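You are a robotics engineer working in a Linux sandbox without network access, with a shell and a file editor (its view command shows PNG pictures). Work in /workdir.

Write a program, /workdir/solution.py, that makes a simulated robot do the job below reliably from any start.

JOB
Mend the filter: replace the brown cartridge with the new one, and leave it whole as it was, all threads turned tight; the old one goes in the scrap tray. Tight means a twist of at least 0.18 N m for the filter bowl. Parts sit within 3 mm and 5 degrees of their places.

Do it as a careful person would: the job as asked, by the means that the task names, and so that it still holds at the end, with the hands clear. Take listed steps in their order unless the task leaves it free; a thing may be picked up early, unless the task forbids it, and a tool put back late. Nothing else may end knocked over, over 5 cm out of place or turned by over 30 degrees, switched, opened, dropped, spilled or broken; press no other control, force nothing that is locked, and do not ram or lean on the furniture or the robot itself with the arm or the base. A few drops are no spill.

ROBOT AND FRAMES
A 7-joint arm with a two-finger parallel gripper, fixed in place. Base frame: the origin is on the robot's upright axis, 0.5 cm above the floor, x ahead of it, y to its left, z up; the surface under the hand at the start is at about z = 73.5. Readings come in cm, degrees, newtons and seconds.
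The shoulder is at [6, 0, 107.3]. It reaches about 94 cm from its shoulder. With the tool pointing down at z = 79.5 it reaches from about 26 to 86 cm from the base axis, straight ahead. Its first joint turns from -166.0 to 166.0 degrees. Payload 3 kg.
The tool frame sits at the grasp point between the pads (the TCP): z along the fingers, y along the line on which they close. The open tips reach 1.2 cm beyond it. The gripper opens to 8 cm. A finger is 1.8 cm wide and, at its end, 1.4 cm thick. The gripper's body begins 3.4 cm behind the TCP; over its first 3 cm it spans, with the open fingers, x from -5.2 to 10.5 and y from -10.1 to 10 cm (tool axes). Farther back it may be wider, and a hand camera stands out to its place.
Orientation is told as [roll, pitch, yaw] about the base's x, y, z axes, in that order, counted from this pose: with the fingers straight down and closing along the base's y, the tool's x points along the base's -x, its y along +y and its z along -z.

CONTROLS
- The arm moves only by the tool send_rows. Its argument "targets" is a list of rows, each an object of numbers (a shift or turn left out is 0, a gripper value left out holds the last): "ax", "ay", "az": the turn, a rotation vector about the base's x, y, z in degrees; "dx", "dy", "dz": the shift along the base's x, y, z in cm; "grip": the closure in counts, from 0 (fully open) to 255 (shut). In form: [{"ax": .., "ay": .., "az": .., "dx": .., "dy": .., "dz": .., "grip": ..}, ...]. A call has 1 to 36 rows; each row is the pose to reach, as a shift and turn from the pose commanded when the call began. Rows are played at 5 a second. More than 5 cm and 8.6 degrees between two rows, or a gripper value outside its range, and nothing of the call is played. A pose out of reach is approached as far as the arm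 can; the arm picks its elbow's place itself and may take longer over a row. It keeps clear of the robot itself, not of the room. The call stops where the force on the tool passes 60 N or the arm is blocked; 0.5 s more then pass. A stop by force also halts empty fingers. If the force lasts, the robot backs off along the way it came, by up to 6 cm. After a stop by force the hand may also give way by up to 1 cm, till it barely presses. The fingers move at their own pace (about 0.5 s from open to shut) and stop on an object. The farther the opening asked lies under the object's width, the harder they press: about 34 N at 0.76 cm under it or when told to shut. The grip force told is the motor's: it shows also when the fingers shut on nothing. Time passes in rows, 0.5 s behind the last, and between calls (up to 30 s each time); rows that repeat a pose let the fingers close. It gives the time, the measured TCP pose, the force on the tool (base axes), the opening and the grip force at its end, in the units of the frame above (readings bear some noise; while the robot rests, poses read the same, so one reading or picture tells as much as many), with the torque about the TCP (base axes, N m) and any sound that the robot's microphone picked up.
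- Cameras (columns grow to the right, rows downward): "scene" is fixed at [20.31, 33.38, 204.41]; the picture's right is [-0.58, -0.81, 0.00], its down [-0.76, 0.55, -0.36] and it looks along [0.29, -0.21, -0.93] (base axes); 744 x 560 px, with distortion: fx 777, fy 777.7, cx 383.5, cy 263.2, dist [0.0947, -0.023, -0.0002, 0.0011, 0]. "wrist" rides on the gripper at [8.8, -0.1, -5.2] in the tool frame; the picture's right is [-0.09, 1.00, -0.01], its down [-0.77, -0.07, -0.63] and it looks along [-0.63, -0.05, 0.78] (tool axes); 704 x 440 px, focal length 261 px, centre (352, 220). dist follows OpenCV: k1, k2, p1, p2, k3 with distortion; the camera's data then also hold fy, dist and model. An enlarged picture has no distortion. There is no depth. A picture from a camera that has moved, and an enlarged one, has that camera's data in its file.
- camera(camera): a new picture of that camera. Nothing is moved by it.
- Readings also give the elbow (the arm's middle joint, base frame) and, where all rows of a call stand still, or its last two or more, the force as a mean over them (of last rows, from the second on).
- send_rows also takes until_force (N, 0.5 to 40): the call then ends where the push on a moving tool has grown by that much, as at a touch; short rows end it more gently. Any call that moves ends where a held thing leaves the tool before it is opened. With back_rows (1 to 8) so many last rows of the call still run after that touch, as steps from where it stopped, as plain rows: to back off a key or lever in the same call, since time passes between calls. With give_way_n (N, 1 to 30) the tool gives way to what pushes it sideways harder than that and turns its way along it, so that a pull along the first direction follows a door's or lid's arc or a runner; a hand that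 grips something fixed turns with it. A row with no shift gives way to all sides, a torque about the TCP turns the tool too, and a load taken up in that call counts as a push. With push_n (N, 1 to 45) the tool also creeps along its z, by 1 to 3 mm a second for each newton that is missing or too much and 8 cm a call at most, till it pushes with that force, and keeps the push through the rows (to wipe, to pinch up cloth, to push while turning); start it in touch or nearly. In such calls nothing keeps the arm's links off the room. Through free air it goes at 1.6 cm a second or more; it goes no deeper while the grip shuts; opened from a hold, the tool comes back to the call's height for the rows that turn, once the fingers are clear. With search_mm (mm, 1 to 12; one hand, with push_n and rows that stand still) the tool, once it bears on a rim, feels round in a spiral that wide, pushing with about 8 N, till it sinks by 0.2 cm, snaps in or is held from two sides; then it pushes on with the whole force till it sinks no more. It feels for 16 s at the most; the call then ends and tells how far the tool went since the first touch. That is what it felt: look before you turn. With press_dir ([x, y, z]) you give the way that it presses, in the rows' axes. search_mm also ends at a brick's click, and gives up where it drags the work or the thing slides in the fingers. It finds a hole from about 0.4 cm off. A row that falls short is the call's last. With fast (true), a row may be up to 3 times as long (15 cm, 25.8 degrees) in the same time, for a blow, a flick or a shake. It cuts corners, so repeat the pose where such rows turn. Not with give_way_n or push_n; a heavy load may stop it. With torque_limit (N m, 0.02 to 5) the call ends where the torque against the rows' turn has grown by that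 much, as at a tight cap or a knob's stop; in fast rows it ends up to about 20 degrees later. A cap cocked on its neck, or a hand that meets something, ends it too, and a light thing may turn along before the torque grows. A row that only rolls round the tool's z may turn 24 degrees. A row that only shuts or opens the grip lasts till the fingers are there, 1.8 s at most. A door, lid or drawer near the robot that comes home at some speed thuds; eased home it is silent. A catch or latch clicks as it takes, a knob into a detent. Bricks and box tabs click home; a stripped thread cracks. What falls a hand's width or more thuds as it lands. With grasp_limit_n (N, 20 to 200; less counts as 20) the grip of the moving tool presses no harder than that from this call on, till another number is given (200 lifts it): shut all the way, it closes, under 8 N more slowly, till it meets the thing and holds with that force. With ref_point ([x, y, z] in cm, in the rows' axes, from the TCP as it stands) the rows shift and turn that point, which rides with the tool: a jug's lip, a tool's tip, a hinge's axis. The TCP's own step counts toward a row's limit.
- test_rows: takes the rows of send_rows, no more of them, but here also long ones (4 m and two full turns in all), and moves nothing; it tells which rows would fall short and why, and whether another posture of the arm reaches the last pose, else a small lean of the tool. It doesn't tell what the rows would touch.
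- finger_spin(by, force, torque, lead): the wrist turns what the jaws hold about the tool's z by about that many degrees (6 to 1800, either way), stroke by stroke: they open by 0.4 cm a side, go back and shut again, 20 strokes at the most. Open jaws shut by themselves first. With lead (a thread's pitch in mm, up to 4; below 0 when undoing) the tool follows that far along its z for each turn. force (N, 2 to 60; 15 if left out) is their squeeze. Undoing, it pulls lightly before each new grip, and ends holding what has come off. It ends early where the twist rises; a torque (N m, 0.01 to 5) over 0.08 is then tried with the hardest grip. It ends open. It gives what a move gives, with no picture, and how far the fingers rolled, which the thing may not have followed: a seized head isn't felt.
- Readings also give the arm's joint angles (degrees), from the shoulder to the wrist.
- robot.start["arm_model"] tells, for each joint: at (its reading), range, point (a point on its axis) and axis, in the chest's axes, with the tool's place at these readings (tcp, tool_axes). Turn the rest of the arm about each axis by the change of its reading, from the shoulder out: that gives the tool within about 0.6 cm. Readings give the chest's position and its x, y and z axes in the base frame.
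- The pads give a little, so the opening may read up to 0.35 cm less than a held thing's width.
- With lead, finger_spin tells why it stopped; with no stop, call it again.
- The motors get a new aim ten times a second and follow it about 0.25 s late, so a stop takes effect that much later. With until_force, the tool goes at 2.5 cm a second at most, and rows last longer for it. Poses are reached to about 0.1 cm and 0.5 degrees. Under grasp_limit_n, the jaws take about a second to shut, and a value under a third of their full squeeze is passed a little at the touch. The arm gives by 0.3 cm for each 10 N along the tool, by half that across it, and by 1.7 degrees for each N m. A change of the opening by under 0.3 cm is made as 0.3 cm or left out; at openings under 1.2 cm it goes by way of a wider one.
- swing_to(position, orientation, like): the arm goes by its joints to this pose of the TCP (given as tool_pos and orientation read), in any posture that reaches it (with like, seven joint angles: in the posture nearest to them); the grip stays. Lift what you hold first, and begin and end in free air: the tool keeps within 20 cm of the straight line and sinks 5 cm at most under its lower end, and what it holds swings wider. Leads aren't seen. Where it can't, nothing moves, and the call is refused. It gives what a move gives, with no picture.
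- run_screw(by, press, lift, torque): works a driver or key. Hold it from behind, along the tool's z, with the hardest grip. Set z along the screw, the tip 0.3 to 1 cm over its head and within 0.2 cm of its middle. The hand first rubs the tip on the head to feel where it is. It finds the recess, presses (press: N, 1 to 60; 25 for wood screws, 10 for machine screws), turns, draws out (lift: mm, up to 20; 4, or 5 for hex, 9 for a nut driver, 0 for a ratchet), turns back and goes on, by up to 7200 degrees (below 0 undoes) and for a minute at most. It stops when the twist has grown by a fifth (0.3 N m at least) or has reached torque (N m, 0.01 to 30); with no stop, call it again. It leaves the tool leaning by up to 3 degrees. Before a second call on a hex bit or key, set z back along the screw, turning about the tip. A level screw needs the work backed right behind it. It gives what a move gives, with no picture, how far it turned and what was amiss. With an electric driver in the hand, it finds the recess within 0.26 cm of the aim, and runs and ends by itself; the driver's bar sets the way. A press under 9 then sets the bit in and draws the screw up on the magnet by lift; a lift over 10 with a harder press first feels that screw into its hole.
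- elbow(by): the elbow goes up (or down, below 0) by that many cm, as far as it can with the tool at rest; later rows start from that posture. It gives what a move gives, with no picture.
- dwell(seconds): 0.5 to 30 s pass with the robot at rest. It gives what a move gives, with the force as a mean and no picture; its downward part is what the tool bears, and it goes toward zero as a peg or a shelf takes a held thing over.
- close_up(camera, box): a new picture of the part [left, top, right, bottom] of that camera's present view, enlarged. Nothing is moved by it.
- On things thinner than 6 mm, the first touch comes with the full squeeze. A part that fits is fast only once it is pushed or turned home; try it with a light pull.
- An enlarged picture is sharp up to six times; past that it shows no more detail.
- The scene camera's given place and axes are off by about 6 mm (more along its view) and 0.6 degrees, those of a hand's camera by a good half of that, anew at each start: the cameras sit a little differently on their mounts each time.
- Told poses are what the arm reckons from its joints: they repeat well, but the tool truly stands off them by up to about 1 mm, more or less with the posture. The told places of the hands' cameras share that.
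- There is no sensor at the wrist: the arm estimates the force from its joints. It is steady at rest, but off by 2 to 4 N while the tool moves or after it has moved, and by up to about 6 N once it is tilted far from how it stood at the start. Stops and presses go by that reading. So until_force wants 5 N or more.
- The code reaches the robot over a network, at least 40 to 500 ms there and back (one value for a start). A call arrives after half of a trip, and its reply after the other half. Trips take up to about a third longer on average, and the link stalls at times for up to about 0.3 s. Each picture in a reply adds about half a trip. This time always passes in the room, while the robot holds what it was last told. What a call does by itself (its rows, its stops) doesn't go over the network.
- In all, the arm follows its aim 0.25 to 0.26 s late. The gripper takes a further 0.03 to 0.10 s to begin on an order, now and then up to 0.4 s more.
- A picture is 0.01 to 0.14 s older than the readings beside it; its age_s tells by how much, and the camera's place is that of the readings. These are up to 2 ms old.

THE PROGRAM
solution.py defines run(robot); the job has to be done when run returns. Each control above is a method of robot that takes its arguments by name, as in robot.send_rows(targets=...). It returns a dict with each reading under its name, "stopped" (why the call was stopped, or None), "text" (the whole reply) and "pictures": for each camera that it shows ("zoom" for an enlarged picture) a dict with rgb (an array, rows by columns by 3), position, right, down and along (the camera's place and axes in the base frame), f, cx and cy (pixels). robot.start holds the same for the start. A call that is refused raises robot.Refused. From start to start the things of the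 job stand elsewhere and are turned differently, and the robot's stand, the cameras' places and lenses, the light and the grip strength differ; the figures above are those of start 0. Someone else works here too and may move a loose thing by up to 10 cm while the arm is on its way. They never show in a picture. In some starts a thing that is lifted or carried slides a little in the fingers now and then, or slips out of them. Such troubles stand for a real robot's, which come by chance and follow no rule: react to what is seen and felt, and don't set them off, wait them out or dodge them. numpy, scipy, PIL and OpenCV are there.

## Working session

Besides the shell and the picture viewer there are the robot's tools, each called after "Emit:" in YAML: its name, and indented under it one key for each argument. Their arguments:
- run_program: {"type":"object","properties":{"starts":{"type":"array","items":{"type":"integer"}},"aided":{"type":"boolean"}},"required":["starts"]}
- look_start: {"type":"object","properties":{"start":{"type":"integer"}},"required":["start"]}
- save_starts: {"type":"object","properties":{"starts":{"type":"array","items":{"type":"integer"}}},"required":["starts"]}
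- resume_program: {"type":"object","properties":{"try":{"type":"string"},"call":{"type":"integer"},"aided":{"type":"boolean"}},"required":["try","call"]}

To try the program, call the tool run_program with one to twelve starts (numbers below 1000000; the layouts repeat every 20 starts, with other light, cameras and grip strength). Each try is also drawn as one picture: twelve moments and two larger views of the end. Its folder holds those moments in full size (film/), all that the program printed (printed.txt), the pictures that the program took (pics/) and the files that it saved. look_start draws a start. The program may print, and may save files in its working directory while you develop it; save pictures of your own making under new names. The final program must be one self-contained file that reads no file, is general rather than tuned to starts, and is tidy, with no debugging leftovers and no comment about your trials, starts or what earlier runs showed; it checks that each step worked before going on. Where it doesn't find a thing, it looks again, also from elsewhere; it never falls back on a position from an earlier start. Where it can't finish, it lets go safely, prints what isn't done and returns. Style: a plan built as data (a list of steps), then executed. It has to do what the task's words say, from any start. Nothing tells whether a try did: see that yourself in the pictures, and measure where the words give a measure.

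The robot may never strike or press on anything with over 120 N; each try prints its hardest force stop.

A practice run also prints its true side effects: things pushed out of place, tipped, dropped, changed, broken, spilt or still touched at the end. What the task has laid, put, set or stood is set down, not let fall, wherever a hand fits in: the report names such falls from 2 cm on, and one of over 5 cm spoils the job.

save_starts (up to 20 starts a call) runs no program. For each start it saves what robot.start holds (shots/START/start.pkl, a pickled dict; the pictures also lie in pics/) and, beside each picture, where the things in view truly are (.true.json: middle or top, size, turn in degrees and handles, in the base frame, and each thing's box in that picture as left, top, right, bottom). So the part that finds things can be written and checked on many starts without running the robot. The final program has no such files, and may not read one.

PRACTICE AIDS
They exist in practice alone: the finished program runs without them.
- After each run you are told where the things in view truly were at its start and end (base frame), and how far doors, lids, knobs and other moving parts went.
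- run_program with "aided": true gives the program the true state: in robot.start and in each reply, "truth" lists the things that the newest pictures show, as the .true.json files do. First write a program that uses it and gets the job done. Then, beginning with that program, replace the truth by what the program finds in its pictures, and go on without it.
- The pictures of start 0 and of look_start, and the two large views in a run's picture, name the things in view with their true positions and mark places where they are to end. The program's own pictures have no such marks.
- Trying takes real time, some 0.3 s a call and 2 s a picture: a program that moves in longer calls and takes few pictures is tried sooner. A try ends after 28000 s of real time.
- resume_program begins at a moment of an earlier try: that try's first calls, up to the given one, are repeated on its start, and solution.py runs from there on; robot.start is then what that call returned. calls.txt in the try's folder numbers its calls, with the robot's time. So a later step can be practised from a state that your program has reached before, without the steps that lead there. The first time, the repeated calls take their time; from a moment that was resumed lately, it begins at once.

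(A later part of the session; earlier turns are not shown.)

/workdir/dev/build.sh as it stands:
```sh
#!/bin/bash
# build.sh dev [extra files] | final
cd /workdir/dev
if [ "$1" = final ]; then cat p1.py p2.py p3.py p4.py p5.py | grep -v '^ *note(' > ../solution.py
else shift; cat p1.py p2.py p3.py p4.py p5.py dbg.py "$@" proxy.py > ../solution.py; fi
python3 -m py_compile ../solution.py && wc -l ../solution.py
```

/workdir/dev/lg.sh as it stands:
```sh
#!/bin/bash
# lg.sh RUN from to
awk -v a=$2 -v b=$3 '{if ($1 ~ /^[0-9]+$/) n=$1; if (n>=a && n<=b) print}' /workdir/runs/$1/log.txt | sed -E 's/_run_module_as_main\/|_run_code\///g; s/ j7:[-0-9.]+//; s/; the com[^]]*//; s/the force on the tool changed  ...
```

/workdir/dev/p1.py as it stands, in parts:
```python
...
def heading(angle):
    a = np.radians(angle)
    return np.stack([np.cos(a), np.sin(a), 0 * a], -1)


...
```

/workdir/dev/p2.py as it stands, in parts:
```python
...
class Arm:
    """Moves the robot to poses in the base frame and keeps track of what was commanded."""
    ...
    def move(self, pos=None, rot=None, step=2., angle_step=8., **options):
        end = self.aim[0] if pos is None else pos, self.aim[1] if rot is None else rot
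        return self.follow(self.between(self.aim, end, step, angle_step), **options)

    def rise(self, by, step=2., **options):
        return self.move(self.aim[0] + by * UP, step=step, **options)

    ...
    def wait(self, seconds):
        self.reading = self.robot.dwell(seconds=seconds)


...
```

```bash
cd /workdir/dev && sed -n '136,138p' ../runs/026_start41/calls.txt; cat > x1.py <<'E'

KEEP_TRUTH=True
def run(robot):
    arm=Arm(robot)
    arm.rise(-.3)
    for a in range(5):
        arm.move(arm.aim[0]+2*heading(144),step=.4,until_force=12)
    arm.rise(1.2,step=.3); arm.wait(2)
E
./build.sh dev x1.py; cd ..; n=$(grep -m1 "fit_load/lift_off" runs/026_start41/log.txt | cut -d' ' -f1); dev/lg.sh 026_start41 $((n-3)) $((n+60)) | sed 's/install\///; s/ Tz[-0-9.]*//' | grep -v "press.*| $\|^# press\|wrist | $" | cut -c1-200 | head -42
```

```text
136 224.7 s send_rows
137 225.5 s send_rows
138 227.4 s send_rows
1589 ../solution.py
278 pick_up/grasp  until=8 n=4 t459.2 [49.45,-44.31,80.5] [-0.1,0.2,-45.4] F[1.3,-0.5,0.3] w7.22 g0.0 | 
# near N 0.65 P([49.55, -44.37, 74.37] t0.0 b0) err [0.05,-0.07,0.02] tt0
280 pick_up/grasp/grip  grasp=30 n=1 t461.9 [49.43,-44.29,80.47] [-0.1,0.2,-45.4] F[1.4,-0.4,0.2] w3.86 g30.2 | 
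281 fit_load/lift_off/rise  until=20 grasp=30 n=2 t463.1 [49.45,-44.35,81.94] [-0.1,0.2,-45.4] F[1.3,-1.6,-1.4] w3.86 g29.9 | N[49.6,-44.4,79.6] t0 y-69
# load N 0.58 P([49.64, -44.46, 75.87] t0.1 b44) err [0.04,-0.05,0.02] tt0
283 fit_load/travel  n=13 t466.7 [58.05,-24.68,87.55] [-1.7,-0.3,-40.0] F[-5.9,-12.9,6.6] w3.98 g28.1 | N[58.1,-25.7,83.9] t16 y-60
# load N 0.33 P([57.98, -25.24, 80.55] t7.5 b96) err [-0.18,0.94,0.37] tt16
285 fit_load  n=1 t467.9 [58.06,-24.66,87.55] [-1.7,-0.3,-40.0] F[-5.8,-12.5,6.1] w3.97 g27.9 | 
286 fit_load/lower  until=7 n=18 t469.4 [58.1,-24.69,87.04] [-1.8,-0.4,-40.0] F[0.8,-2.4,0.3] w3.98 g27.7 ['stopped in row 4: touch] | N[58.3,-25.8,83.5] t18 y-60
287 fit_load/press_home  n=1 t470.2 [58.14,-24.7,87.04] [-1.8,-0.5,-40.1] F[0.2,-1.7,3.6] w3.98 g28.8 | N[58.3,-25.8,83.4] t17 y-60
291 fit_load/press_home  n=1 t473.5 [58.25,-24.75,87.06] [-1.9,-0.8,-40.1] F[-4.1,0.0,16.5] w3.98 g28.1 | N[58.4,-25.8,83.5] t17 y-60
292 fit_load/press_home  n=1 t474.4 [58.22,-24.75,87.06] [-1.7,-0.9,-40.1] F[-4.0,0.8,19.8] w3.98 g28.3 | N[58.3,-25.8,83.5] t17 y-60
293 fit_load/press_home  n=1 t475.2 [58.25,-24.83,87.05] [-1.8,-1.1,-40.1] F[-5.2,0.8,23.9] w3.97 g27.4 | N[58.4,-25.8,83.5] t17 y-59
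# astray 
295 fit_load/press_home  n=1 t476.9 [58.24,-24.87,87.02] [-2.1,-1.2,-40.4] F[-7.8,-0.9,29.5] w3.95 g26.6 | N[58.3,-25.9,83.4] t16 y-59
296 fit_load  n=1 t477.7 [58.19,-24.68,86.97] [-3.3,-1.7,-40.5] F[-5.4,-12.4,21.8] w3.94 g26.6 | N[58.3,-25.8,83.4] t18 y-59
# load N 0.5 P([59.07, -26.53, 79.61] t13.2 b104) err [0.55,0.1,-0.14] tt18
298 fit_load  n=1 t478.8 [58.2,-24.83,86.98] [-1.6,-0.4,-40.2] F[-5.3,-14.8,20.6] w3.97 g26.8 | N[58.4,-25.8,83.4] t16 y-59
299 fit_load/lower  until=7 n=18 t480.0 [58.22,-24.85,86.97] [-1.5,-0.5,-40.3] F[-1.6,-1.1,2.7] w3.97 g27.1 ['stopped in row 3: touch] | 
301 fit_load/press_home  n=1 t481.7 [58.28,-24.85,86.97] [-1.6,-0.5,-40.3] F[-2.9,-0.5,8.1] w3.97 g27.0 | N[58.5,-25.8,83.5] t16 y-59
302 fit_load/press_home  n=1 t482.5 [58.35,-24.89,86.99] [-1.6,-0.6,-40.3] F[-3.2,-0.6,10.0] w3.97 g27.2 | N[58.5,-25.9,83.5] t16 y-59
303 fit_load/press_home  n=1 t483.4 [58.32,-24.88,86.98] [-1.5,-0.8,-40.3] F[-2.8,-0.2,13.1] w3.97 g27.2 | N[58.5,-25.8,83.5] t16 y-59
305 fit_load/press_home  n=1 t485.1 [58.33,-24.89,86.97] [-1.5,-0.9,-40.3] F[-4.7,0.1,19.5] w3.95 g26.7 | N[58.5,-25.9,83.5] t16 y-59
306 fit_load/press_home  n=1 t485.9 [58.39,-24.94,86.98] [-1.7,-1.1,-40.4] F[-6.2,-0.7,23.3] w3.95 g26.8 | N[58.5,-25.9,83.5] t16 y-58
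307 fit_load/press_home  n=1 t487.3 [58.36,-25.05,86.92] [-2.0,-1.1,-40.4] F[-6.7,-2.8,24.8] w3.9 g29.2 | N[58.5,-26.0,83.4] t15 y-58
# astray 
308 fit_load/press_home  n=1 t488.1 [58.35,-25.08,86.9] [-2.0,-1.1,-40.4] F[-8.2,-2.4,28.8] w3.9 g28.4 | N[58.5,-26.0,83.4] t14 y-58
309 fit_load/press_home  n=1 t489.0 [58.31,-25.23,86.86] [-2.1,-1.2,-40.5] F[-7.8,-3.3,29.6] w3.9 g28.8 | N[58.5,-26.0,83.4] t13 y-57
310 fit_load/press_home  n=1 t489.8 [58.34,-25.32,86.82] [-2.3,-1.2,-40.6] F[-8.7,-4.3,32.2] w3.86 g26.8 | N[58.5,-26.1,83.4] t12 y-57
311 fit_load  n=1 t490.7 [58.07,-24.79,86.79] [-3.7,-1.5,-40.8] F[-6.1,-16.8,17.4] w3.89 g27.9 | N[58.4,-25.8,83.5] t17 y-58
312 fit_load/look_at_load/hand wrist | N[58.4,-25.8,83.5] t17 y-57
# load N 0.8 P([58.8, -26.84, 79.94] t16.9 b106) err [0.09,0.01,0.03] tt17
313 fit_load  n=2 t492.1 [58.05,-23.7,87.09] [6.0,13.5,-38.0] F[1.8,-1.7,-1.0] w3.9 g29.4 | N[59.1,-24.5,83.9] t28 y-71
# astray 
314 fit_load/lower  until=7 n=18 t493.5 [58.01,-23.77,86.56] [5.9,13.5,-38.1] F[0.6,-1.6,0.7] w3.9 g28.2 ['stopped in row 4: touch] | N[59.2,-24.6,83.4] t30 y-72
318 fit_load/press_home  n=1 t496.8 [58.02,-23.86,86.56] [5.8,13.6,-38.1] F[-6.3,-1.1,15.4] w3.89 g28.0 | N[59.2,-24.7,83.4] t30 y-72
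319 fit_load/press_home  n=1 t497.7 [57.95,-23.89,86.5] [5.7,13.4,-38.2] F[-6.6,-1.2,17.6] w3.87 g27.5 | N[59.1,-24.7,83.4] t30 y-72
320 fit_load/press_home  n=1 t498.5 [57.95,-23.89,86.5] [5.7,13.3,-38.2] F[-7.1,0.0,20.4] w3.87 g27.5 | N[59.1,-24.7,83.4] t31 y-72
321 fit_load/press_home  n=1 t499.3 [57.97,-23.89,86.5] [5.5,13.4,-38.4] F[-10.4,0.1,25.2] w3.87 g26.9 | N[59.2,-24.7,83.4] t30 y-72
323 fit_load  n=2 t501.2 [58.06,-23.87,88.36] [6.1,13.7,-38.2] F[0.9,-1.5,-0.5] w3.87 g26.7 | N[59.3,-24.6,85.3] t30 y-72
# load N 0.69 P([60.27, -25.54, 81.94] t25.8 b141) err [-0.31,0.07,0.02] tt30
325 fit_load  n=4 t502.9 [58.79,-24.41,88.25] [5.8,39.3,-36.2] F[1.7,-1.7,-0.6] w3.87 g27.4 | N[58.8,-24.2,84.8] t5 y-66
```

Emit:
resume_program:
  try: "026_start41"
  call: 136
  aided: true

```text
start 41: the program ran to its end; ended at 238 s after 8 calls; force stops 0; side effects: the hand isn't clear of fl old; picture: runs/027_start41/film.png
truly, at the start (base frame, cm): new cartridge middle [49.5, -44.3, 78.1], turned -69.0 degrees; cartridge cover middle [58.4, -24.1, 86.2], turned -104.0 degrees; filter bowl middle [58.4, -24.1, 84.2], turned -104.0 degrees; brown cartridge middle [58.4, -24.1, 82.1], turned -104.0 degrees; scrap tray top [61.7, 0.4, 74.8], turned -117.0 degrees; scrap tray middle [61.7, 0.4, 76.2], turned -117.0 degrees
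truly, at the end (base frame, cm): new cartridge middle [49.5, -44.3, 78.1], turned -69.0 degrees; cartridge cover middle [38.3, -39.0, 75.6], turned -129.0 degrees; filter bowl middle [43.6, -24.2, 80.1], turned 132.0 degrees; brown cartridge middle [51.0, -5.2, 76.2], turned -125.0 degrees; scrap tray top [61.7, 0.5, 74.8], turned -117.0 degrees; scrap tray middle [61.7, 0.5, 76.2], turned -117.0 degrees
```

```bash
cd /workdir && for d in $(ls -dt runs/* | head -1); do echo $d; dev/lg.sh ${d#runs/} 0 20; done
```

```text
runs/027_start41
N[49.5,-44.3,78.1] t0 y-69 C[38.3,-39.0,75.6] t0 y-129 B[43.6,-24.2,80.1] t0 y132 O[59.2,-10.9,76.2] t90 y-125 T[61.7,0.5,76.2] t0 y-117 L[82.0,-39.9,87.4] t0 y-108
1 rise  n=1 t225.6 [59.37,-10.6,79.32] [-0.1,-0.1,54.2] F[-0.6,1.0,6.9] Tz0.1 w0.0 g28.5 | 
2 _run_code  until=12 n=5 t227.2 [57.85,-9.56,79.33] [-0.1,0.0,54.1] F[1.0,-1.6,7.1] Tz0.22 w0.0 g28.8 | O[57.7,-9.9,76.2] t90 y-125
3 _run_code  until=12 n=5 t228.8 [56.2,-8.36,79.31] [-0.1,0.0,54.1] F[0.6,-3.5,6.4] Tz0.11 w0.0 g28.6 | O[56.0,-8.7,76.2] t90 y-125
4 _run_code  until=12 n=5 t230.4 [54.66,-7.24,79.33] [-0.2,-0.1,54.1] F[2.4,-2.9,6.4] Tz0.06 w0.0 g28.4 | O[54.5,-7.5,76.2] t90 y-125
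5 _run_code  until=12 n=5 t232.1 [53.0,-5.97,79.32] [-0.1,0.0,54.1] F[1.1,-1.6,8.2] Tz-0.06 w0.0 g28.5 | O[52.8,-6.3,76.2] t90 y-125
6 _run_code  until=12 n=5 t233.7 [51.42,-4.88,79.33] [-0.2,-0.1,54.1] F[2.5,-2.6,5.9] Tz-0.06 w0.0 g28.4 | O[51.2,-5.2,76.2] t90 y-125
7 rise  n=5 t235.3 [51.22,-4.75,80.24] [0.0,0.0,54.1] F[-0.5,-0.3,0.2] Tz-0.21 w0.0 g28.7 | O[51.0,-5.2,76.2] t90 y-125
8 wait dwell secon=2 t238.0 [51.22,-4.75,80.23] [0.0,0.0,54.1] F[-0.5,-0.3,0.3] Tz-0.21 w0.0 g28.4 | 
```

```bash
cd /workdir/dev && wc -l p*.py && cat p4.py
```

```text
  397 p1.py
  178 p2.py
  153 p3.py
  433 p4.py
  364 p5.py
   42 proxy.py
 1567 total


# ---------------------------------------------------------------- handling the parts

Held = namedtuple('Held', 'part pose width')    # the pose is in the tool frame

# Where the TCP sits on a part's axis: a height in the shape's proportions plus cm; and the width there.
TOP_GRIP = {BOWL: (10.8, -.1, 3.1), COVER: (2.3, .15, 1.2), OLD: (7., -1.4, 3.55), NEW: (7., -1.4, 3.55)}
SIDE_GRIP = {BOWL: (8.2, 0., 5.2), COVER: (.5, 0., 4.15), OLD: (3.5, 0., 3.55), NEW: (7., -1.4, 3.55)}
RIGHTS_ITSELF = {COVER: 63}     # tilt under which it settles upright when it is let go
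MOST_SKEW = {BOWL: 15, COVER: 90, OLD: 30, NEW: 30}     # angle by which closing fingers can swivel it
HOVER = 4.      # height over the grasp from which a part is looked at
MARGIN = 1.5    # room kept from everything while travelling
SPINS = range(-90, 181, 15)
IMPOSSIBLE = 100    # cost from which a tool pose can't be taken


def upright_lean(held):
    """The lean of the hand at which the held part stands upright."""
    return np.degrees(np.arctan2(-held.pose.axis[0], -held.pose.axis[2]))


class Handler:
    """Finds, picks up, carries and sets down the loose parts."""

    def __init__(self, robot):
        self.arm = Arm(robot)
        self.eyes = Eyes(self.arm)
        self.bench = None
        self.held = None
        self.last_seen = {}
        self.misses = {part: [] for part in TOP_GRIP}

    # Room and reach

    def tool_points(self, opening, held=None):
        load = [self.bench.surface(held.part, held.pose)] if held else []
        return np.concatenate([HAND_BODY, finger_sweep(opening)] + load)

    def room(self, pos, rot, points, without=None):
        """How far the tool's points and the wrist are from the things, and from the table."""
        cloud = np.r_[pos + points @ rot.T, [self.arm.wrist(pos, rot)]]
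        girth = np.r_[np.zeros(len(points)), 7.]
        return ((self.bench.clearance(cloud, without) - girth).min(),
                (cloud[:, 2] - girth).min() - self.bench.table)

    def awkwardness(self, pos, rot, opening, part):
        """The cost of a tool pose: zero with the fingers straight down and plenty of room and reach."""
        spin, lean = self.arm.split(pos, rot)
        if not SPIN_RANGE[0] < spin < SPIN_RANGE[1] or self.arm.overreach(pos + (HOVER + 1) * UP, rot):
            return 10. * IMPOSSIBLE
        things, table = self.room(pos, rot, self.tool_points(opening), part)
        return (abs(spin) / 60 + np.linalg.norm(lean) / 10 + 3 * max(0, 3 - things)
                + IMPOSSIBLE * (things < -.5 or table < .25) + 30 * max(0, .5 - things))

    def viewpoint(self, place, height=30.):
        """A tool pose from which the hand's camera looks down on a place."""
        yaw = self.arm.outward(place)
        radius = np.clip(gap(place, self.arm.shoulder) - 16, 34, 58)
        return level(self.arm.shoulder) + radius * heading(yaw) + (self.bench.table + height) * UP, attitude(yaw)

    # Moving

    def check(self, stopped=None):
        """Raises Trouble if the held part is gone or a move was stopped."""
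        if self.held and (self.arm.opening < self.held.width - .5 or 'left the tool' in (stopped or '')):
            part = self.held.part
            self.arm.wait(2)
            if self.arm.opening < self.held.width - .5:
                self.last_seen[part], self.held = self.arm.pos, None
                raise Trouble(f'the {part} slipped out of the fingers')
        if stopped:
            raise Trouble(f'the arm was stopped: {stopped}')

    def go(self, pos=None, rot=None, **options):
        self.check(self.arm.move(pos, rot, **options))

    def travel(self, pos, rot):
        """Goes to a pose over whatever is in the way: low with a load, well up without one."""
        path = self.arm.arc(pos, rot)
        points = self.tool_points(self.arm.opening, self.held)
        heights = []
        for k, (p, r) in enumerate(path):
            z = min(path[0][0][2], pos[2])
            near_end = min(k, len(path) - 1 - k) < 2
            while min(self.room(level(p) + z * UP, r, points)) < (.5 if near_end else MARGIN):
                z += .5
            while (not self.held and z < max(p[2], self.bench.table + 16)
                   and not self.arm.overreach(level(p) + (z + 4) * UP, r)):
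                z += .5
            heights.append(z)
        heights = np.max([heights, heights[1:] + heights[-1:], heights[:1] + heights[:-1]], 0)
        heights = np.minimum(np.maximum.accumulate(heights), np.maximum.accumulate(heights[::-1])[::-1])
        stops = [self.arm.aim] + [(level(p) + z * UP, r) for (p, r), z in zip(path, heights)] + [(pos, rot)]
        self.check(self.arm.follow([pose for a, b in zip(stops, stops[1:]) for pose in Arm.between(a, b, 3.)]))

    # Looking for parts

    def forget(self, part):
        if part in self.bench.poses:
            self.last_seen[part] = self.bench.middle(part, self.bench.poses.pop(part))

    def doubt(self, part):
        self.forget(part)
        self.misses[part].append(self.last_seen[part])

    def lookouts(self, likeliest):
        """Goes over one place after another and yields each with two views of it."""
        centre = self.bench.centre
        ahead = heading(self.arm.outward(centre))
        left = np.cross(UP, ahead)
        around = (0, 0), (-5, -24), (-22, 0), (-5, 24), (10, -12), (10, 12)
        for place in [likeliest] + [centre + a * ahead + b * left for a, b in around]:
            views = []
            for side in (5, -5):
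                self.travel(*self.viewpoint(place + side * left))
                views.append(self.eyes.hand())
            yield place, views

    def locate(self, part):
        """Where the part is; if that isn't known, it is looked for."""
        bench, misses = self.bench, self.misses[part]
        if part in bench.poses:
            return bench.poses[part]
        false_places = [a for k, a in enumerate(misses) if any(gap(a, b) < 1.5 for b in misses[:k])]
        for place, views in self.lookouts(self.last_seen.get(part, bench.centre)):
            bench.see_tray(views[0])
            pose = bench.see_anywhere(part, views, place, 28, not_at=false_places)
            if pose:
                bench.poses[part] = pose
                return pose
        misses.clear()
        raise Trouble(f'the {part} is nowhere to be seen')

    def locate_tray(self, views):
        """Finds the tray in these views, or else from elsewhere."""
        bench = self.bench
        more = (view for _, pair in self.lookouts(bench.centre) for view in pair)
        if not any(map(bench.see_tray, chain(views, more))):
            raise Trouble('the scrap tray is nowhere to be seen')

    def look_round(self):
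        """Catches up with things that someone has moved."""
        bench, views = self.bench, [self.eyes.hand(), self.eyes.scene()]
        for part, pose in list(bench.poses.items()):
            if bench.on_filter(pose) or not upright(pose):
                continue
            if not any(bench.see_near(part, pose, view, 2.) for view in views):
                for view in views:
                    score, found = search(bench.shape(part), grid(pose.foot, 12, .4), UP, [view], .4)
                    if score > SURE[part] + .2:
                        bench.poses[part] = found
                        break

    # Gripping

    def grip_point(self, part, pose):
        height, extra, width = (TOP_GRIP if upright(pose) else SIDE_GRIP)[part]
        pos = pose.foot + (height * self.bench.scale + extra) * pose.axis
        return pos if upright(pose) else pos + .5 * UP, width * self.bench.scale

    def grasp_cost(self, part, pose, rot):
        """The awkwardness of a grasp, and how wide the fingers may be opened for it."""
        pos, width = self.grip_point(part, pose)
        width += 3.3 * abs(pose.axis @ rot[:, 1])
        wide, narrow = min(width + 3.5, 8), min(width + 1.2, 8)
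        return min((self.awkwardness(pos, rot, wide, part), wide),
                   (self.awkwardness(pos, rot, narrow, part) + 5, narrow))

    def top_grasp(self, part, pose):
        """The cost and the tool axes of the handiest way to take a standing part from above."""
        pos = self.grip_point(part, pose)[0]
        slant = aligning(UP, pose.axis)
        options = [slant @ attitude(self.arm.outward(pos) + spin, lean)
                   for spin in range(-100, 191, 10) for lean in (0, 8, -8, 16, -16, 24, -32, 32)]
        return min(((self.grasp_cost(part, pose, rot)[0] + 5 * self.arm.overreach(pos + 9 * UP, rot), rot)
                    for rot in options), key=first)

    def see_again(self, part, pose, reach):
        view = self.eyes.hand()
        seen = self.bench.see_on_filter(part, view) if self.bench.on_filter(pose) else None
        return seen or self.bench.see_near(part, pose, view, reach)

    def confirm(self, part, is_there):
        if not is_there:
            self.doubt(part)
            raise Trouble(f'the {part} is not where it was')

    def grasp(self, part, pose, rot):
        """Closes the fingers on the part, after a look from just above it and, if it stands, from its side."""
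        self.arm.grip(self.grasp_cost(part, pose, rot)[1])
        self.travel(self.grip_point(part, pose)[0] + HOVER * UP, rot)
        seen = self.see_again(part, pose, 3.)
        self.confirm(part, seen)
        if not upright(pose):
            rot = turn((bearing(seen.axis) - bearing(pose.axis)) * UP) @ rot
        pose = self.bench.poses[part] = seen
        pos, width = self.grip_point(part, pose)
        self.go(pos + HOVER * UP, rot)
        stopped = self.arm.move(pos, step=1., until_force=8)
        self.confirm(part, not stopped or self.arm.pos[2] < pos[2] + .3)
        if upright(pose):
            seen = self.see_again(part, pose, .5)
            self.confirm(part, seen and gap(self.grip_point(part, seen)[0], pos) < .6)
        self.arm.grip(0)
        self.hold(part, pose, width)

    def hold(self, part, pose, width):
        """Checks that the closed fingers have the part, and notes how it sits in them."""
        self.forget(part)
        if abs(self.arm.opening - width) > .45 + 3 * abs(pose.axis @ self.arm.rot[:, 1]):
            raise Trouble(f'the fingers missed the {part}')
        foot, axis = (pose.foot - self.arm.pos) @ self.arm.rot, pose.axis @ self.arm.rot
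        self.held = Held(part, Pose(foot * [1, 0, 1], unit(axis * [1, 0, 1])), self.arm.opening)
        self.misses[part].clear()

    def look_at_load(self, trust_depth=False):
        """Sees whether the held part has slid or turned in the fingers.

        One picture tells depth poorly, so a small shift is read as a slide along the part's axis.
        """
        if not upright(self.load_pose()):
            return
        part, pose, width = self.held
        pos, rot, shape = self.arm.pos, self.arm.rot, self.bench.shape(part)
        view = self.eyes.hand()
        shifts = grid(np.array([0, .3, 0]), 1.3, .2)[:, [0, 2, 1]]
        swings = [turn([0, angle, 0]) for angle in range(-20, 21, 4)]
        feet = np.concatenate([swing @ pose.foot + shifts for swing in swings])
        axes = np.repeat([swing @ pose.axis for swing in swings], len(shifts), 0)
        score, seen = search(shape, pos + feet @ rot.T, axes @ rot.T, [view], .2, rise=.5, tilt=3., tries=2)
        as_was = settle(shape, Pose(pos + rot @ pose.foot, rot @ pose.axis), [view], (.3, .3, .3))
        if as_was[0] > score - .08:
            score, seen = as_was
        note('load', part, score, seen)
        if score > SURE[part] - .08:
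            foot, axis = (seen.foot - pos) @ rot, seen.axis @ rot
            sight = unit(self.bench.middle(part, seen) - view.eye) @ rot
            slid, depth = np.linalg.pinv(np.c_[pose.axis, sight]) @ (foot - pose.foot)
            if not trust_depth and abs(depth) < 1 and angle_between(axis, pose.axis) < 5:
                self.held = Held(part, Pose(pose.foot + slid * pose.axis, pose.axis), width)
            elif score > SURE[part] + .04:
                self.held = Held(part, Pose(foot, axis), width)

    def pick_up(self, part):
        """Takes the part from above; one that has fallen over is first stood up, unless it is scrap."""
        for _ in range(8):
            pose = self.locate(part)
            if upright(pose):
                cost, rot = self.top_grasp(part, pose)
            elif part == OLD:
                cost, pose, rot, _ = self.fallen_grasp(part, pose)
            else:
                cost, pose, rot, lean, spins = self.righting(part, pose)
            note('pick', part, cost, pose)
            if cost >= IMPOSSIBLE:
                self.make_room(part)
                continue
            self.grasp(part, pose, rot)
            if upright(pose) or part == OLD:
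                return
            self.go(self.arm.aim[0] + 2 * UP)
            self.set_down(*self.parking(self.held, lean, spins))
        raise Trouble(f'the {part} can not be picked up')

    def make_room(self, part):
        """Moves a part that stands next to this one further away, or else rolls this one into the open."""
        bench, pose = self.bench, self.bench.poses[part]
        near = [(gap(place.foot, bench.middle(part, pose)), other) for other, place in bench.poses.items()
                if other not in (part, OLD) and upright(place) and not bench.on_filter(place)]
        for distance, other in sorted(near):
            cost, rot = self.top_grasp(other, bench.poses[other])
            if distance < 12 and cost < IMPOSSIBLE:
                self.grasp(other, bench.poses[other], rot)
                self.go(self.arm.aim[0] + 2 * UP)
                self.park()
                return self.forget(part)
        if abs(tilt_of(pose) - 90) < 15 and self.roll_clear(part, pose):
            return self.forget(part)
        self.doubt(part)
        raise Trouble(f'the hand has no room or reach to take the {part}')

    def roll_clear(self, part, pose):
        """Rolls a lying part under the shut finger tips to where it has more room; tells whether they got at it."""
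        arm, bench = self.arm, self.bench
        above = bench.middle(part, pose) + (bench.radius(part) + FINGER_TIP) * UP
        cost, rot = min(((self.awkwardness(above, rot, 0, part), rot)
                         for rot in map(attitude, bearing(pose.axis) + np.arange(0, 360, 90))), key=first)
        if cost >= IMPOSSIBLE:
            return False
        across = unit(np.cross(UP, pose.axis))
        way = max(across, -across, key=lambda w: bench.clearance(bench.surface(part, pose) + 4 * w, part).min())
        arm.grip(0)
        self.travel(above + 1.5 * UP, rot)
        for rolled in np.arange(5) * .8:
            self.go(above + 1.5 * UP + rolled * way)
            if self.lower(2.3, force=6):
                arm.rise(-.15)
                arm.move(arm.aim[0] + 1.6 * way, step=.3, until_force=12)
            self.go(arm.aim[0] + UP, step=.5)
        return True

    # Setting down

    def carrying(self, held, place, spin, lean=None):
        """The tool pose in which the held part would rest on a place: upright, unless a lean is given."""
        _, (foot, axis), _ = held
        rot = attitude(self.arm.outward(place) + spin, upright_lean(held) if lean is None else lean)
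        if lean is None:
            rot = aligning(rot @ axis, UP) @ rot
        axis = rot @ axis
        rest = place + self.bench.foot_height(held.part, axis) * UP - level(axis) * self.bench.length(held.part) / 2
        return rest - rot @ foot, rot

    def handiest(self, held, places, costs=(0,), lean=None, spins=SPINS):
        """The cost and the tool pose of the best way to bring the held part to one of the places."""
        best = np.inf, None, None
        for place, cost in zip(places, costs):
            for spin in spins:
                if cost < best[0]:
                    pos, rot = self.carrying(held, place, spin, lean)
                    total = cost + self.awkwardness(pos, rot, min(held.width + 3.5, 8), held.part)
                    best = min(best, (total, pos, rot), key=first)
        return best

    def parking(self, held, lean=None, spins=SPINS):
        """The cost and the tool pose for setting the held part on a free spot near the filter."""
        bench = self.bench
        ahead = heading(self.arm.outward(bench.centre)) if bench.leaflet is None else -unit(level(bench.leaflet.normal))
        spots = grid(bench.centre, 25, 2.5)
        forward = (spots - bench.centre) @ ahead
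        spots = spots[(forward > -18) & (forward < 3) & (gap(spots, self.arm.shoulder) < 70)]
        room = np.minimum(bench.clearance(spots + 2 * UP, held.part), bench.beyond_tray_rim(spots))
        costs = .25 * (12 - room).clip(0) ** 2 + .15 * gap(spots, bench.centre) + IMPOSSIBLE * (room < 4)
        order = costs.argsort()[:40]
        return self.handiest(held, spots[order], costs[order], lean, spins)

    def load_pose(self):
        return Pose(self.arm.pos + self.arm.rot @ self.held.pose.foot, self.arm.rot @ self.held.pose.axis)

    def lower(self, depth, force=7):
        """Lowers the load, slowly at the end, till it bears on something; tells whether it does."""
        pos, rot = self.arm.aim
        left = np.r_[np.arange(0, min(depth, 2.5), .17), np.arange(2.5, depth, .4)]
        stopped = self.arm.follow([(pos - (depth - z) * UP, rot) for z in left[::-1]], until_force=force)
        self.check(stopped if stopped and 'left the tool' in stopped else None)
        return bool(stopped)

    def let_go(self):
        """Opens the fingers, draws back a little and returns where the part was left."""
        part, pose, width = self.held.part, self.load_pose(), self.held.width
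        self.held = None
        self.last_seen[part] = pose.foot
        self.arm.rise(max(0., self.arm.pos[2] - self.arm.aim[0][2] - .15))
        self.arm.grip(width + .8, rows=2)
        self.arm.rise(.3)
        self.arm.grip(width + 3.5, rows=3)
        self.go(self.arm.aim[0] + 1.4 * UP)
        return pose

    def set_down(self, cost, pos, rot):
        """Carries the held part to this tool pose, sets it down by touch and sees that it stays."""
        part, before = self.held.part, self.held.pose
        if cost >= IMPOSSIBLE:
            raise Trouble(f'the hand has no room or reach to set the {part} down')
        self.travel(pos + 2 * UP, rot)
        self.look_at_load()
        self.go(rot=aligning(rot @ self.held.pose.axis, rot @ before.axis) @ rot)
        if not (self.lower(3., force=6) or self.lower(2., force=6)):
            raise Trouble(f'there is nothing under the {part}')
        if self.bench.surface(part, self.load_pose())[:, 2].min() > self.bench.table + 1.:
            raise Trouble(f'something is in the way of the {part}')
        pose = self.let_go()
        if tilt_of(pose) < 70:
            pose = Pose(level(pose.foot) + min(pose.foot[2], self.bench.table + .4) * UP, UP)
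        for _ in range(2):
            seen = self.bench.see_near(part, pose, self.eyes.hand(), 3.)
            if seen and seen.foot[2] < pose.foot[2] + .8:
                self.bench.poses[part] = seen
                break
            self.arm.grip(8)
            self.arm.wait(2)
        self.go(self.arm.aim[0] + 3 * UP)

    def kept_lean(self):
        """The hand's lean, if the load is to be set down as it lies; None if it is to stand."""
        return None if upright(self.load_pose()) else -np.degrees(np.arcsin(self.arm.rot[2, 0]))

    def park(self):
        self.look_at_load()
        self.look_round()
        self.set_down(*self.parking(self.held, self.kept_lean()))

    # Parts that have fallen over

    def side_grasps(self, part, pose, skew, leans):
        """Ways to take a fallen part across its width, each with the first of the leans that has room."""
        ends = [pose]
        if part in (OLD, NEW):
            ends.append(Pose(pose.foot + pose.axis * self.bench.length(part), -pose.axis))
        for end in ends:
            for yaw, sign in ((180, 1), (0, -1)):
                for lean in leans:
                    rot = attitude(bearing(end.axis) + yaw + skew, sign * lean)
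                    cost = self.grasp_cost(part, end, rot)[0]
                    if cost < (20 if lean > 0 else IMPOSSIBLE):
                        yield cost, end, rot, sign * lean
                        break

    def fallen_grasp(self, part, pose):
        """The cost, pose, tool axes and lean of the handiest way to take a fallen part as it lies."""
        options = [(cost + abs(skew), *grasp) for skew in range(-MOST_SKEW[part], MOST_SKEW[part] + 1, 15)
                   for lean in (0, 20, -20, 40, -40) for cost, *grasp in self.side_grasps(part, pose, skew, [lean])]
        return min(options, key=first, default=(np.inf, pose, None, None))

    def righting(self, part, pose):
        """The cost, pose and tool axes for taking a fallen part, and the lean and spins for setting it down.

        The hand leans towards the part's top, and then the other way.  If that doesn't right
        the part, it is laid crosswise on a free spot, where the hand has more room.
        """
        cost, *grasp = self.fallen_grasp(part, pose)
        options = [(50 + cost / 4, *grasp, (-90, 90))]
        for cost, end, rot, lean in self.side_grasps(part, pose, 0, range(54, -22, -3)):
            pos, width = self.grip_point(part, end)
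            held = Held(part, Pose((end.foot - pos) @ rot, end.axis @ rot), width)
            ideal = upright_lean(held)
            for final in ideal + np.sign(lean - ideal) * np.arange(0, RIGHTS_ITSELF.get(part, 1), 2):
                if self.room(*self.carrying(held, self.bench.centre, 0, final), self.tool_points(8))[1] > .3:
                    total = cost + abs(final - ideal) / 4 + self.parking(held, final)[0]
                    options.append((total, end, rot, final, SPINS))
                    break
        return min(options, key=first)
```

```bash
cd /workdir/dev && cat p5.py
```

```text
# ---------------------------------------------------------------- the job

STROKE = (-75., 103.)   # spins between which the bowl is turned in one hold
PITCH = .3
THREAD_HEIGHT = 1.1     # how far above its seat the loose bowl rests
TIGHT = .3              # N m; well over what is asked, as the torque reading is rough
TABLE_GUESS = 73.5
WHOLE_FILTER = BOWL, COVER, OLD, HEAD


class Repair(Handler):
    """The steps of the job.  Each may be run again after a Trouble."""

    def find_filter(self):
        self.bench = Bench(level(self.arm.shoulder) + TABLE_GUESS * UP)
        shape = assembly(WHOLE_FILTER, self.bench.scale)
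        places = grid(self.bench.centre, 90, .7)

        def views():
            yield self.eyes.scene()
            yield self.eyes.hand()
            for yaw in (0, -45, -90, 45, 90):
                self.travel(*self.viewpoint(self.arm.shoulder + 58 * heading(yaw), 36))
                yield self.eyes.hand()
                yield self.eyes.scene()

        for view in views():
            score, pose = search(shape, places, UP, [view], .7, rise=.5)
            note('filter', score, pose)
            if score > .32:
                self.bench.centre = pose.foot
                return
        raise Trouble('the filter is nowhere to be seen')

    def fit_filter(self, views, knob_top=None):
        """Fits the filter's place and scale together with the error of the hand camera's mount."""
        bench, centre, scale = self.bench, self.bench.centre, self.bench.scale

        def model(x):
            bench.centre, bench.scale, self.eyes.mount_error = centre + x[:3], scale + x[3], x[4:]
            if knob_top:
                bench.centre[2] = knob_top - (SEAT_HEIGHT[BOWL] + LENGTH[BOWL]) * bench.scale
            for view in views:
                Eyes.correct(view, x[4:])
            return assembly(WHOLE_FILTER, bench.scale), Pose(bench.centre, UP), views

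        shape = assembly(WHOLE_FILTER, scale)
        singly = [search(shape, grid(centre, 4.5, .25), UP, [view], .25, rise=.7) for view in views]
        if min(score for score, _ in singly) < .25:
            raise Trouble('the filter is not where it seemed to be')
        pairs = [snap(shape, pose, view, .1) for (_, pose), view in zip(singly, views)]
        shape, pose, _ = model(refine(model, [1, 1, 1, .05] + [.3] * 6, (.3, .2, .1, .1), pairs))
        scores = [match(shape, *pose, [view])[0] for view in views]
        note('fit', scores, bench.centre, bench.scale, self.eyes.mount_error)
        if min(scores) < .25:
            raise Trouble('the pictures of the filter do not agree')
        bench.poses.update({part: bench.seat(part) for part in (BOWL, COVER, OLD)})

    def knob_top(self):
        return self.bench.seat(BOWL).foot + self.bench.length(BOWL) * UP

    def survey(self):
        """Measures the filter by sight and by a light touch, and notes what stands around it."""
        self.find_filter()
        arm, bench = self.arm, self.bench
        yaw = arm.outward(bench.centre)
        arm.grip(8)
        views = []
        for side in (6, -6):
            self.travel(*self.viewpoint(bench.centre + side * heading(yaw + 90), 33))
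            views.append(self.eyes.hand())
            self.eyes.cast = views[0].cast
        self.fit_filter(views)
        for spin in (0, STROKE[1], STROKE[0]):
            self.travel(self.knob_top() + (9 if spin == 0 else 3.5) * UP, attitude(yaw + spin))
            views.append(self.eyes.hand())
        self.fit_filter(views)

        arm.grip(0)
        self.go(self.knob_top() + (FINGER_TIP + 1.4) * UP)
        touched = arm.rise(-2.8, step=.2, until_force=6)
        knob_top = arm.pos[2] - FINGER_TIP
        self.go(arm.aim[0] + 2 * UP)
        if not touched:
            raise Trouble('the top of the filter was not felt')
        self.fit_filter(views, knob_top)

        bench.leaflet = find_leaflet(views[:3], bench.table)
        self.locate_tray(views[:2])
        spare = bench.see_anywhere(NEW, views[:2], bench.centre, 34, tilts=(0,))
        bench.poses[NEW] = spare if spare and not bench.on_filter(spare) else self.locate(NEW)

    # The thread

    def take_knob(self, spin):
        """Grips the bowl where it sits on the filter; returns how far it stands above its seat."""
        arm, bench = self.arm, self.bench
        rot = attitude(arm.outward(bench.centre) + spin)
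        pos, width = self.grip_point(BOWL, bench.poses[BOWL])
        pos = level(bench.centre) + pos[2] * UP
        if arm.opening < width + 2:
            arm.grip(width + 2.5)
        if gap(arm.pos, pos) > .5 or arm.pos[2] > pos[2] + 1:
            self.travel(pos + HOVER * UP, rot)
        else:
            arm.move(pos + .15 * UP, attitude(bearing(-arm.aim[1][:, 0])))
            spins = np.linspace(arm.split(*arm.aim)[0], spin, 9)[1:]
            self.check(arm.send([(arm.aim[0], attitude(arm.outward(bench.centre) + s)) for s in spins]))
        pose = bench.see_on_filter(BOWL, self.eyes.hand())
        if not pose:
            self.forget(BOWL)
            raise Trouble('the bowl is not seen on the filter')
        bench.poses[BOWL] = pose
        self.go(level(bench.centre) + self.grip_point(BOWL, pose)[0][2] * UP, step=1., until_force=10)
        arm.grip(0)
        if abs(arm.opening - width) > .45:
            raise Trouble('the fingers missed the knob of the bowl')
        return pose.foot[2] - bench.seat(BOWL).foot[2]

    def screw(self, angle, angle_step=8.2, **options):
        """Turns the gripped bowl along its thread; positive angles undo it."""
        pos, rot = self.arm.aim
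        angles = np.linspace(0, angle, int(np.ceil(abs(angle) / angle_step)) + 1)[1:]
        return self.arm.follow([(pos + PITCH * a / 360 * UP, turn(a * UP) @ rot) for a in angles],
                               grasp_limit_n=HARD_SQUEEZE, **options)

    def unscrew(self):
        """Undoes the bowl till a light pull lifts it."""
        for _ in range(16):
            height = self.take_knob(STROKE[0])
            self.check(self.screw(STROKE[1] - STROKE[0]))
            if height > .6 * self.bench.scale:
                pose = self.bench.poses[BOWL]
                if not self.arm.rise(.7, step=.2, until_force=8):
                    lifted = Pose(level(self.bench.centre) + (pose.foot[2] + .7 + PITCH / 2) * UP, UP)
                    return self.hold(BOWL, lifted, self.grip_point(BOWL, pose)[1])
        raise Trouble('the bowl does not come off its thread')

    def tightening_stroke(self):
        """Turns the bowl on by one hold, slowly near its seat; returns the twist that it bore at the end."""
        arm = self.arm
        height = self.take_knob(STROKE[1])
        stopped = self.screw(STROKE[0] - STROKE[1], 8.2 if height > .5 else 3., torque_limit=.45)
        if stopped and 'torque' not in stopped:
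            self.check(stopped)
        for _ in range(12 if stopped else 0):
            self.screw(-1.5)
            if arm.twist > 2 * TIGHT:
                break
        loaded = arm.twist
        arm.grip(arm.opening + 2.5)
        note('twist', loaded, arm.twist)
        return loaded - arm.twist if stopped else 0.

    def tighten(self):
        """Turns the bowl till it is down on its seat and resists; if it jams above that, it is started anew."""
        bench, jams = self.bench, 0
        self.install(BOWL)
        for _ in range(30):
            if self.tightening_stroke() > TIGHT:
                self.go(self.arm.aim[0] + HOVER * UP)
                pose = bench.see_on_filter(BOWL, self.eyes.hand())
                if pose and self.is_seated(BOWL, pose):
                    bench.poses[BOWL] = pose
                    return self.go(self.arm.aim[0] + HOVER * UP)
                jams += 1
                if jams % 3 == 0:
                    self.unscrew()
                    self.fit_load()
        raise Trouble('the bowl does not come tight on its seat')

    # Taking apart

    def is_aside(self, part):
        pose = self.locate(part)
        return gap(self.bench.surface(part, pose), self.bench.centre).min() > 5

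    def lift_off(self, part):
        """Lifts the held part straight up till it is clear of this part of the filter."""
        clear = self.bench.seat(part).foot[2] + self.bench.length(part) + 1
        rise = clear - self.load_pose().foot[2] if self.bench.on_filter(self.load_pose()) else 0
        self.check(self.arm.rise(max(rise, 1.5), step=1., until_force=20, grasp_limit_n=SQUEEZE))

    def remove_bowl(self):
        if self.is_aside(BOWL):
            return
        if self.is_seated(BOWL, self.locate(BOWL), THREAD_HEIGHT):
            self.unscrew()
        else:
            self.pick_up(BOWL)
        self.lift_off(COVER)
        self.park()

    def remove_cover(self):
        if self.is_aside(COVER):
            return
        self.pick_up(COVER)
        if self.bench.on_filter(self.load_pose()):
            self.peel_cover()
        self.park()

    def tipping(self, angle):
        """The cost and the tool poses of tipping the gripped cover over one edge of the cartridge."""
        bench, (pos, rot) = self.bench, self.arm.aim
        edge = level(pos + np.sign(angle) * bench.radius(OLD) * rot[:, 1])
        edge[2] = bench.seat(OLD).foot[2] + bench.length(OLD) - .4
        swings = [turn(a * rot[:, 0]) for a in np.linspace(0, angle, 13)]
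        path = [(edge + swing @ (pos - edge), swing @ rot) for swing in swings]
        return self.awkwardness(*path[-1], self.arm.opening, COVER) - 2 * abs(angle), path

    def peel_cover(self):
        """Tips the cover off, as a straight pull would take the cartridge along, and sees that this has stayed."""
        arm = self.arm
        _, path = min(map(self.tipping, (26, -26, 19, -19)), key=first)
        note('tipping', [self.tipping(a)[0] for a in (26, -26, 19, -19)])
        (_, straight), (tipped, _) = path[0], path[-1]
        self.check(arm.send(path))
        self.go(tipped + 2.2 * UP, step=.6)
        self.go(tipped + 2.2 * UP - 3 * level(straight[:, 0]), until_force=10)
        if not self.bench.see_on_filter(OLD, self.eyes.hand()):
            self.go(tipped + 2.2 * UP)
            self.lower(2.2)
            arm.send(path[::-1], until_force=15)
            self.let_go()
            raise Trouble('the cover does not part from the brown cartridge')
        self.go(rot=straight)

    def scrap_old(self):
        bench = self.bench
        if not self.is_in_tray(self.locate(OLD)):
            self.pick_up(OLD)
            self.lift_off(HEAD)
            self.look_at_load()
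            lean = self.kept_lean()
            self.travel(*self.handiest(self.held, [bench.tray.mean(0) + (TRAY_HEIGHT + 2) * UP], lean=lean)[1:])
            self.locate_tray([self.eyes.hand()])
            self.set_down(*self.handiest(self.held, [bench.tray.mean(0) + .4 * UP], lean=lean))
        if not self.is_in_tray(self.locate(OLD)):
            raise Trouble('the brown cartridge is not in the tray')

    def is_in_tray(self, pose):
        points = self.bench.surface(OLD, pose)
        return self.bench.beyond_tray_rim(points).max() < .5 and points[:, 2].min() < self.bench.table + 1.2

    # Putting together

    def is_seated(self, part, pose, proud=0.):
        off = pose.foot - self.bench.seat(part).foot
        return gap(off, 0) < .3 and off[2] < proud + .35 and tilt_of(pose) < 4

    def install(self, part):
        if not self.is_seated(part, self.locate(part), THREAD_HEIGHT * (part == BOWL)):
            self.pick_up(part)
            self.fit_load()

    def press_home(self, height):
        """Presses the load into its push fit, and harder if its foot is not yet down at this height."""
        unloaded = self.arm.push
        for _ in range(12):
            self.go(self.arm.aim[0] - .17 * UP)
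            note('press', self.arm.push - unloaded, self.load_pose().foot[2] - height)
            if self.arm.push - unloaded > (14 if self.load_pose().foot[2] < height + .15 else 28):
                break

    def fit_load(self):
        """Lowers the held part onto the filter by touch and sees that it sits right."""
        arm, bench, part = self.arm, self.bench, self.held.part
        seat, proud = bench.seat(part), THREAD_HEIGHT * (part == BOWL)
        below = {NEW: HEAD, COVER: NEW, BOWL: COVER}[part]
        entry = bench.seat(below).foot + (bench.length(below) + 1) * UP
        self.lift_off(below)
        self.look_at_load()
        spin = arm.split(*self.handiest(self.held, [seat.foot])[1:])[0]
        self.travel(*self.carrying(self.held, entry, spin))
        for attempt, shift in enumerate((0, 0, .2, -.2)):
            self.look_at_load(trust_depth=attempt > 0)
            pos, rot = self.carrying(self.held, entry + shift * level(arm.rot[:, 0]), spin)
            self.go(pos, rot)
            self.lower(entry[2] - seat.foot[2] + .6)
            if part != BOWL:
                self.press_home(seat.foot[2])
            if self.load_pose().foot[2] < seat.foot[2] + proud + .5:
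                break
            self.go(pos)
        else:
            raise Trouble(f'the {part} does not go onto its seat')
        if part == BOWL:
            self.screw(max(-60., STROKE[0] - 20 - spin), torque_limit=.45)
        self.let_go()
        self.go(arm.aim[0] + 2.5 * UP)
        pose = bench.see_on_filter(part, self.eyes.hand())
        if pose:
            bench.poses[part] = pose
        if not pose or not self.is_seated(part, pose, proud):
            raise Trouble(f'the {part} does not sit right')

    # Finishing

    def check_tray(self):
        """Sees that the brown cartridge is still in the tray, and puts it back if it is not."""
        self.travel(*self.viewpoint(self.bench.tray.mean(0), 24))
        view = self.eyes.hand()
        if not self.bench.see_near(OLD, self.locate(OLD), view):
            self.forget(OLD)
            self.locate_tray([view])
        self.scrap_old()

    def withdraw(self):
        self.travel(*self.viewpoint(self.bench.centre))

    def make_safe(self):
        """Sets down what is held, opens the hand and draws it back."""
        for _ in range(3):
            if self.held:
                self.arm.rise(1.5, until_force=15)
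                attempt(self.park)
        if self.held:
            self.lower(self.arm.pos[2] - self.bench.table)
            self.let_go()
        self.arm.grip(self.arm.opening + 1.5)
        self.arm.rise(HOVER, until_force=15)


Step = namedtuple('Step', 'aim action arguments', defaults=((),))
ATTEMPTS = 8

PLAN = [
    Step('find and measure the filter, the tray and the new cartridge', Repair.survey),
    Step('unscrew the bowl and stand it aside', Repair.remove_bowl),
    Step('take the cover off and stand it aside', Repair.remove_cover),
    Step('put the brown cartridge in the scrap tray', Repair.scrap_old),
    Step('put the new cartridge in', Repair.install, (NEW,)),
    Step('put the cover back on', Repair.install, (COVER,)),
    Step('put the bowl back on', Repair.install, (BOWL,)),
    Step('screw the bowl tight', Repair.tighten),
    Step('see that the brown cartridge is still in the tray', Repair.check_tray),
    Step('move the hand clear', Repair.withdraw),
]


def attempt(action, *arguments):
    """Runs an action; returns the Trouble that it met, or None."""
    try:
        action(*arguments)
    except Trouble as trouble:
        return trouble
    return None


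def run(robot):
    repair = Repair(robot)
    for number, step in enumerate(PLAN):
        for _ in range(ATTEMPTS):
            trouble = attempt(step.action, repair, *step.arguments)
            if not trouble:
                break
            print(f'Trying to {step.aim}: {trouble}.')
            attempt(repair.make_safe)
        else:
            print('Not done: ' + '; '.join(left.aim for left in PLAN[number:]) + '.')
            return
    print('The filter is mended.')
```

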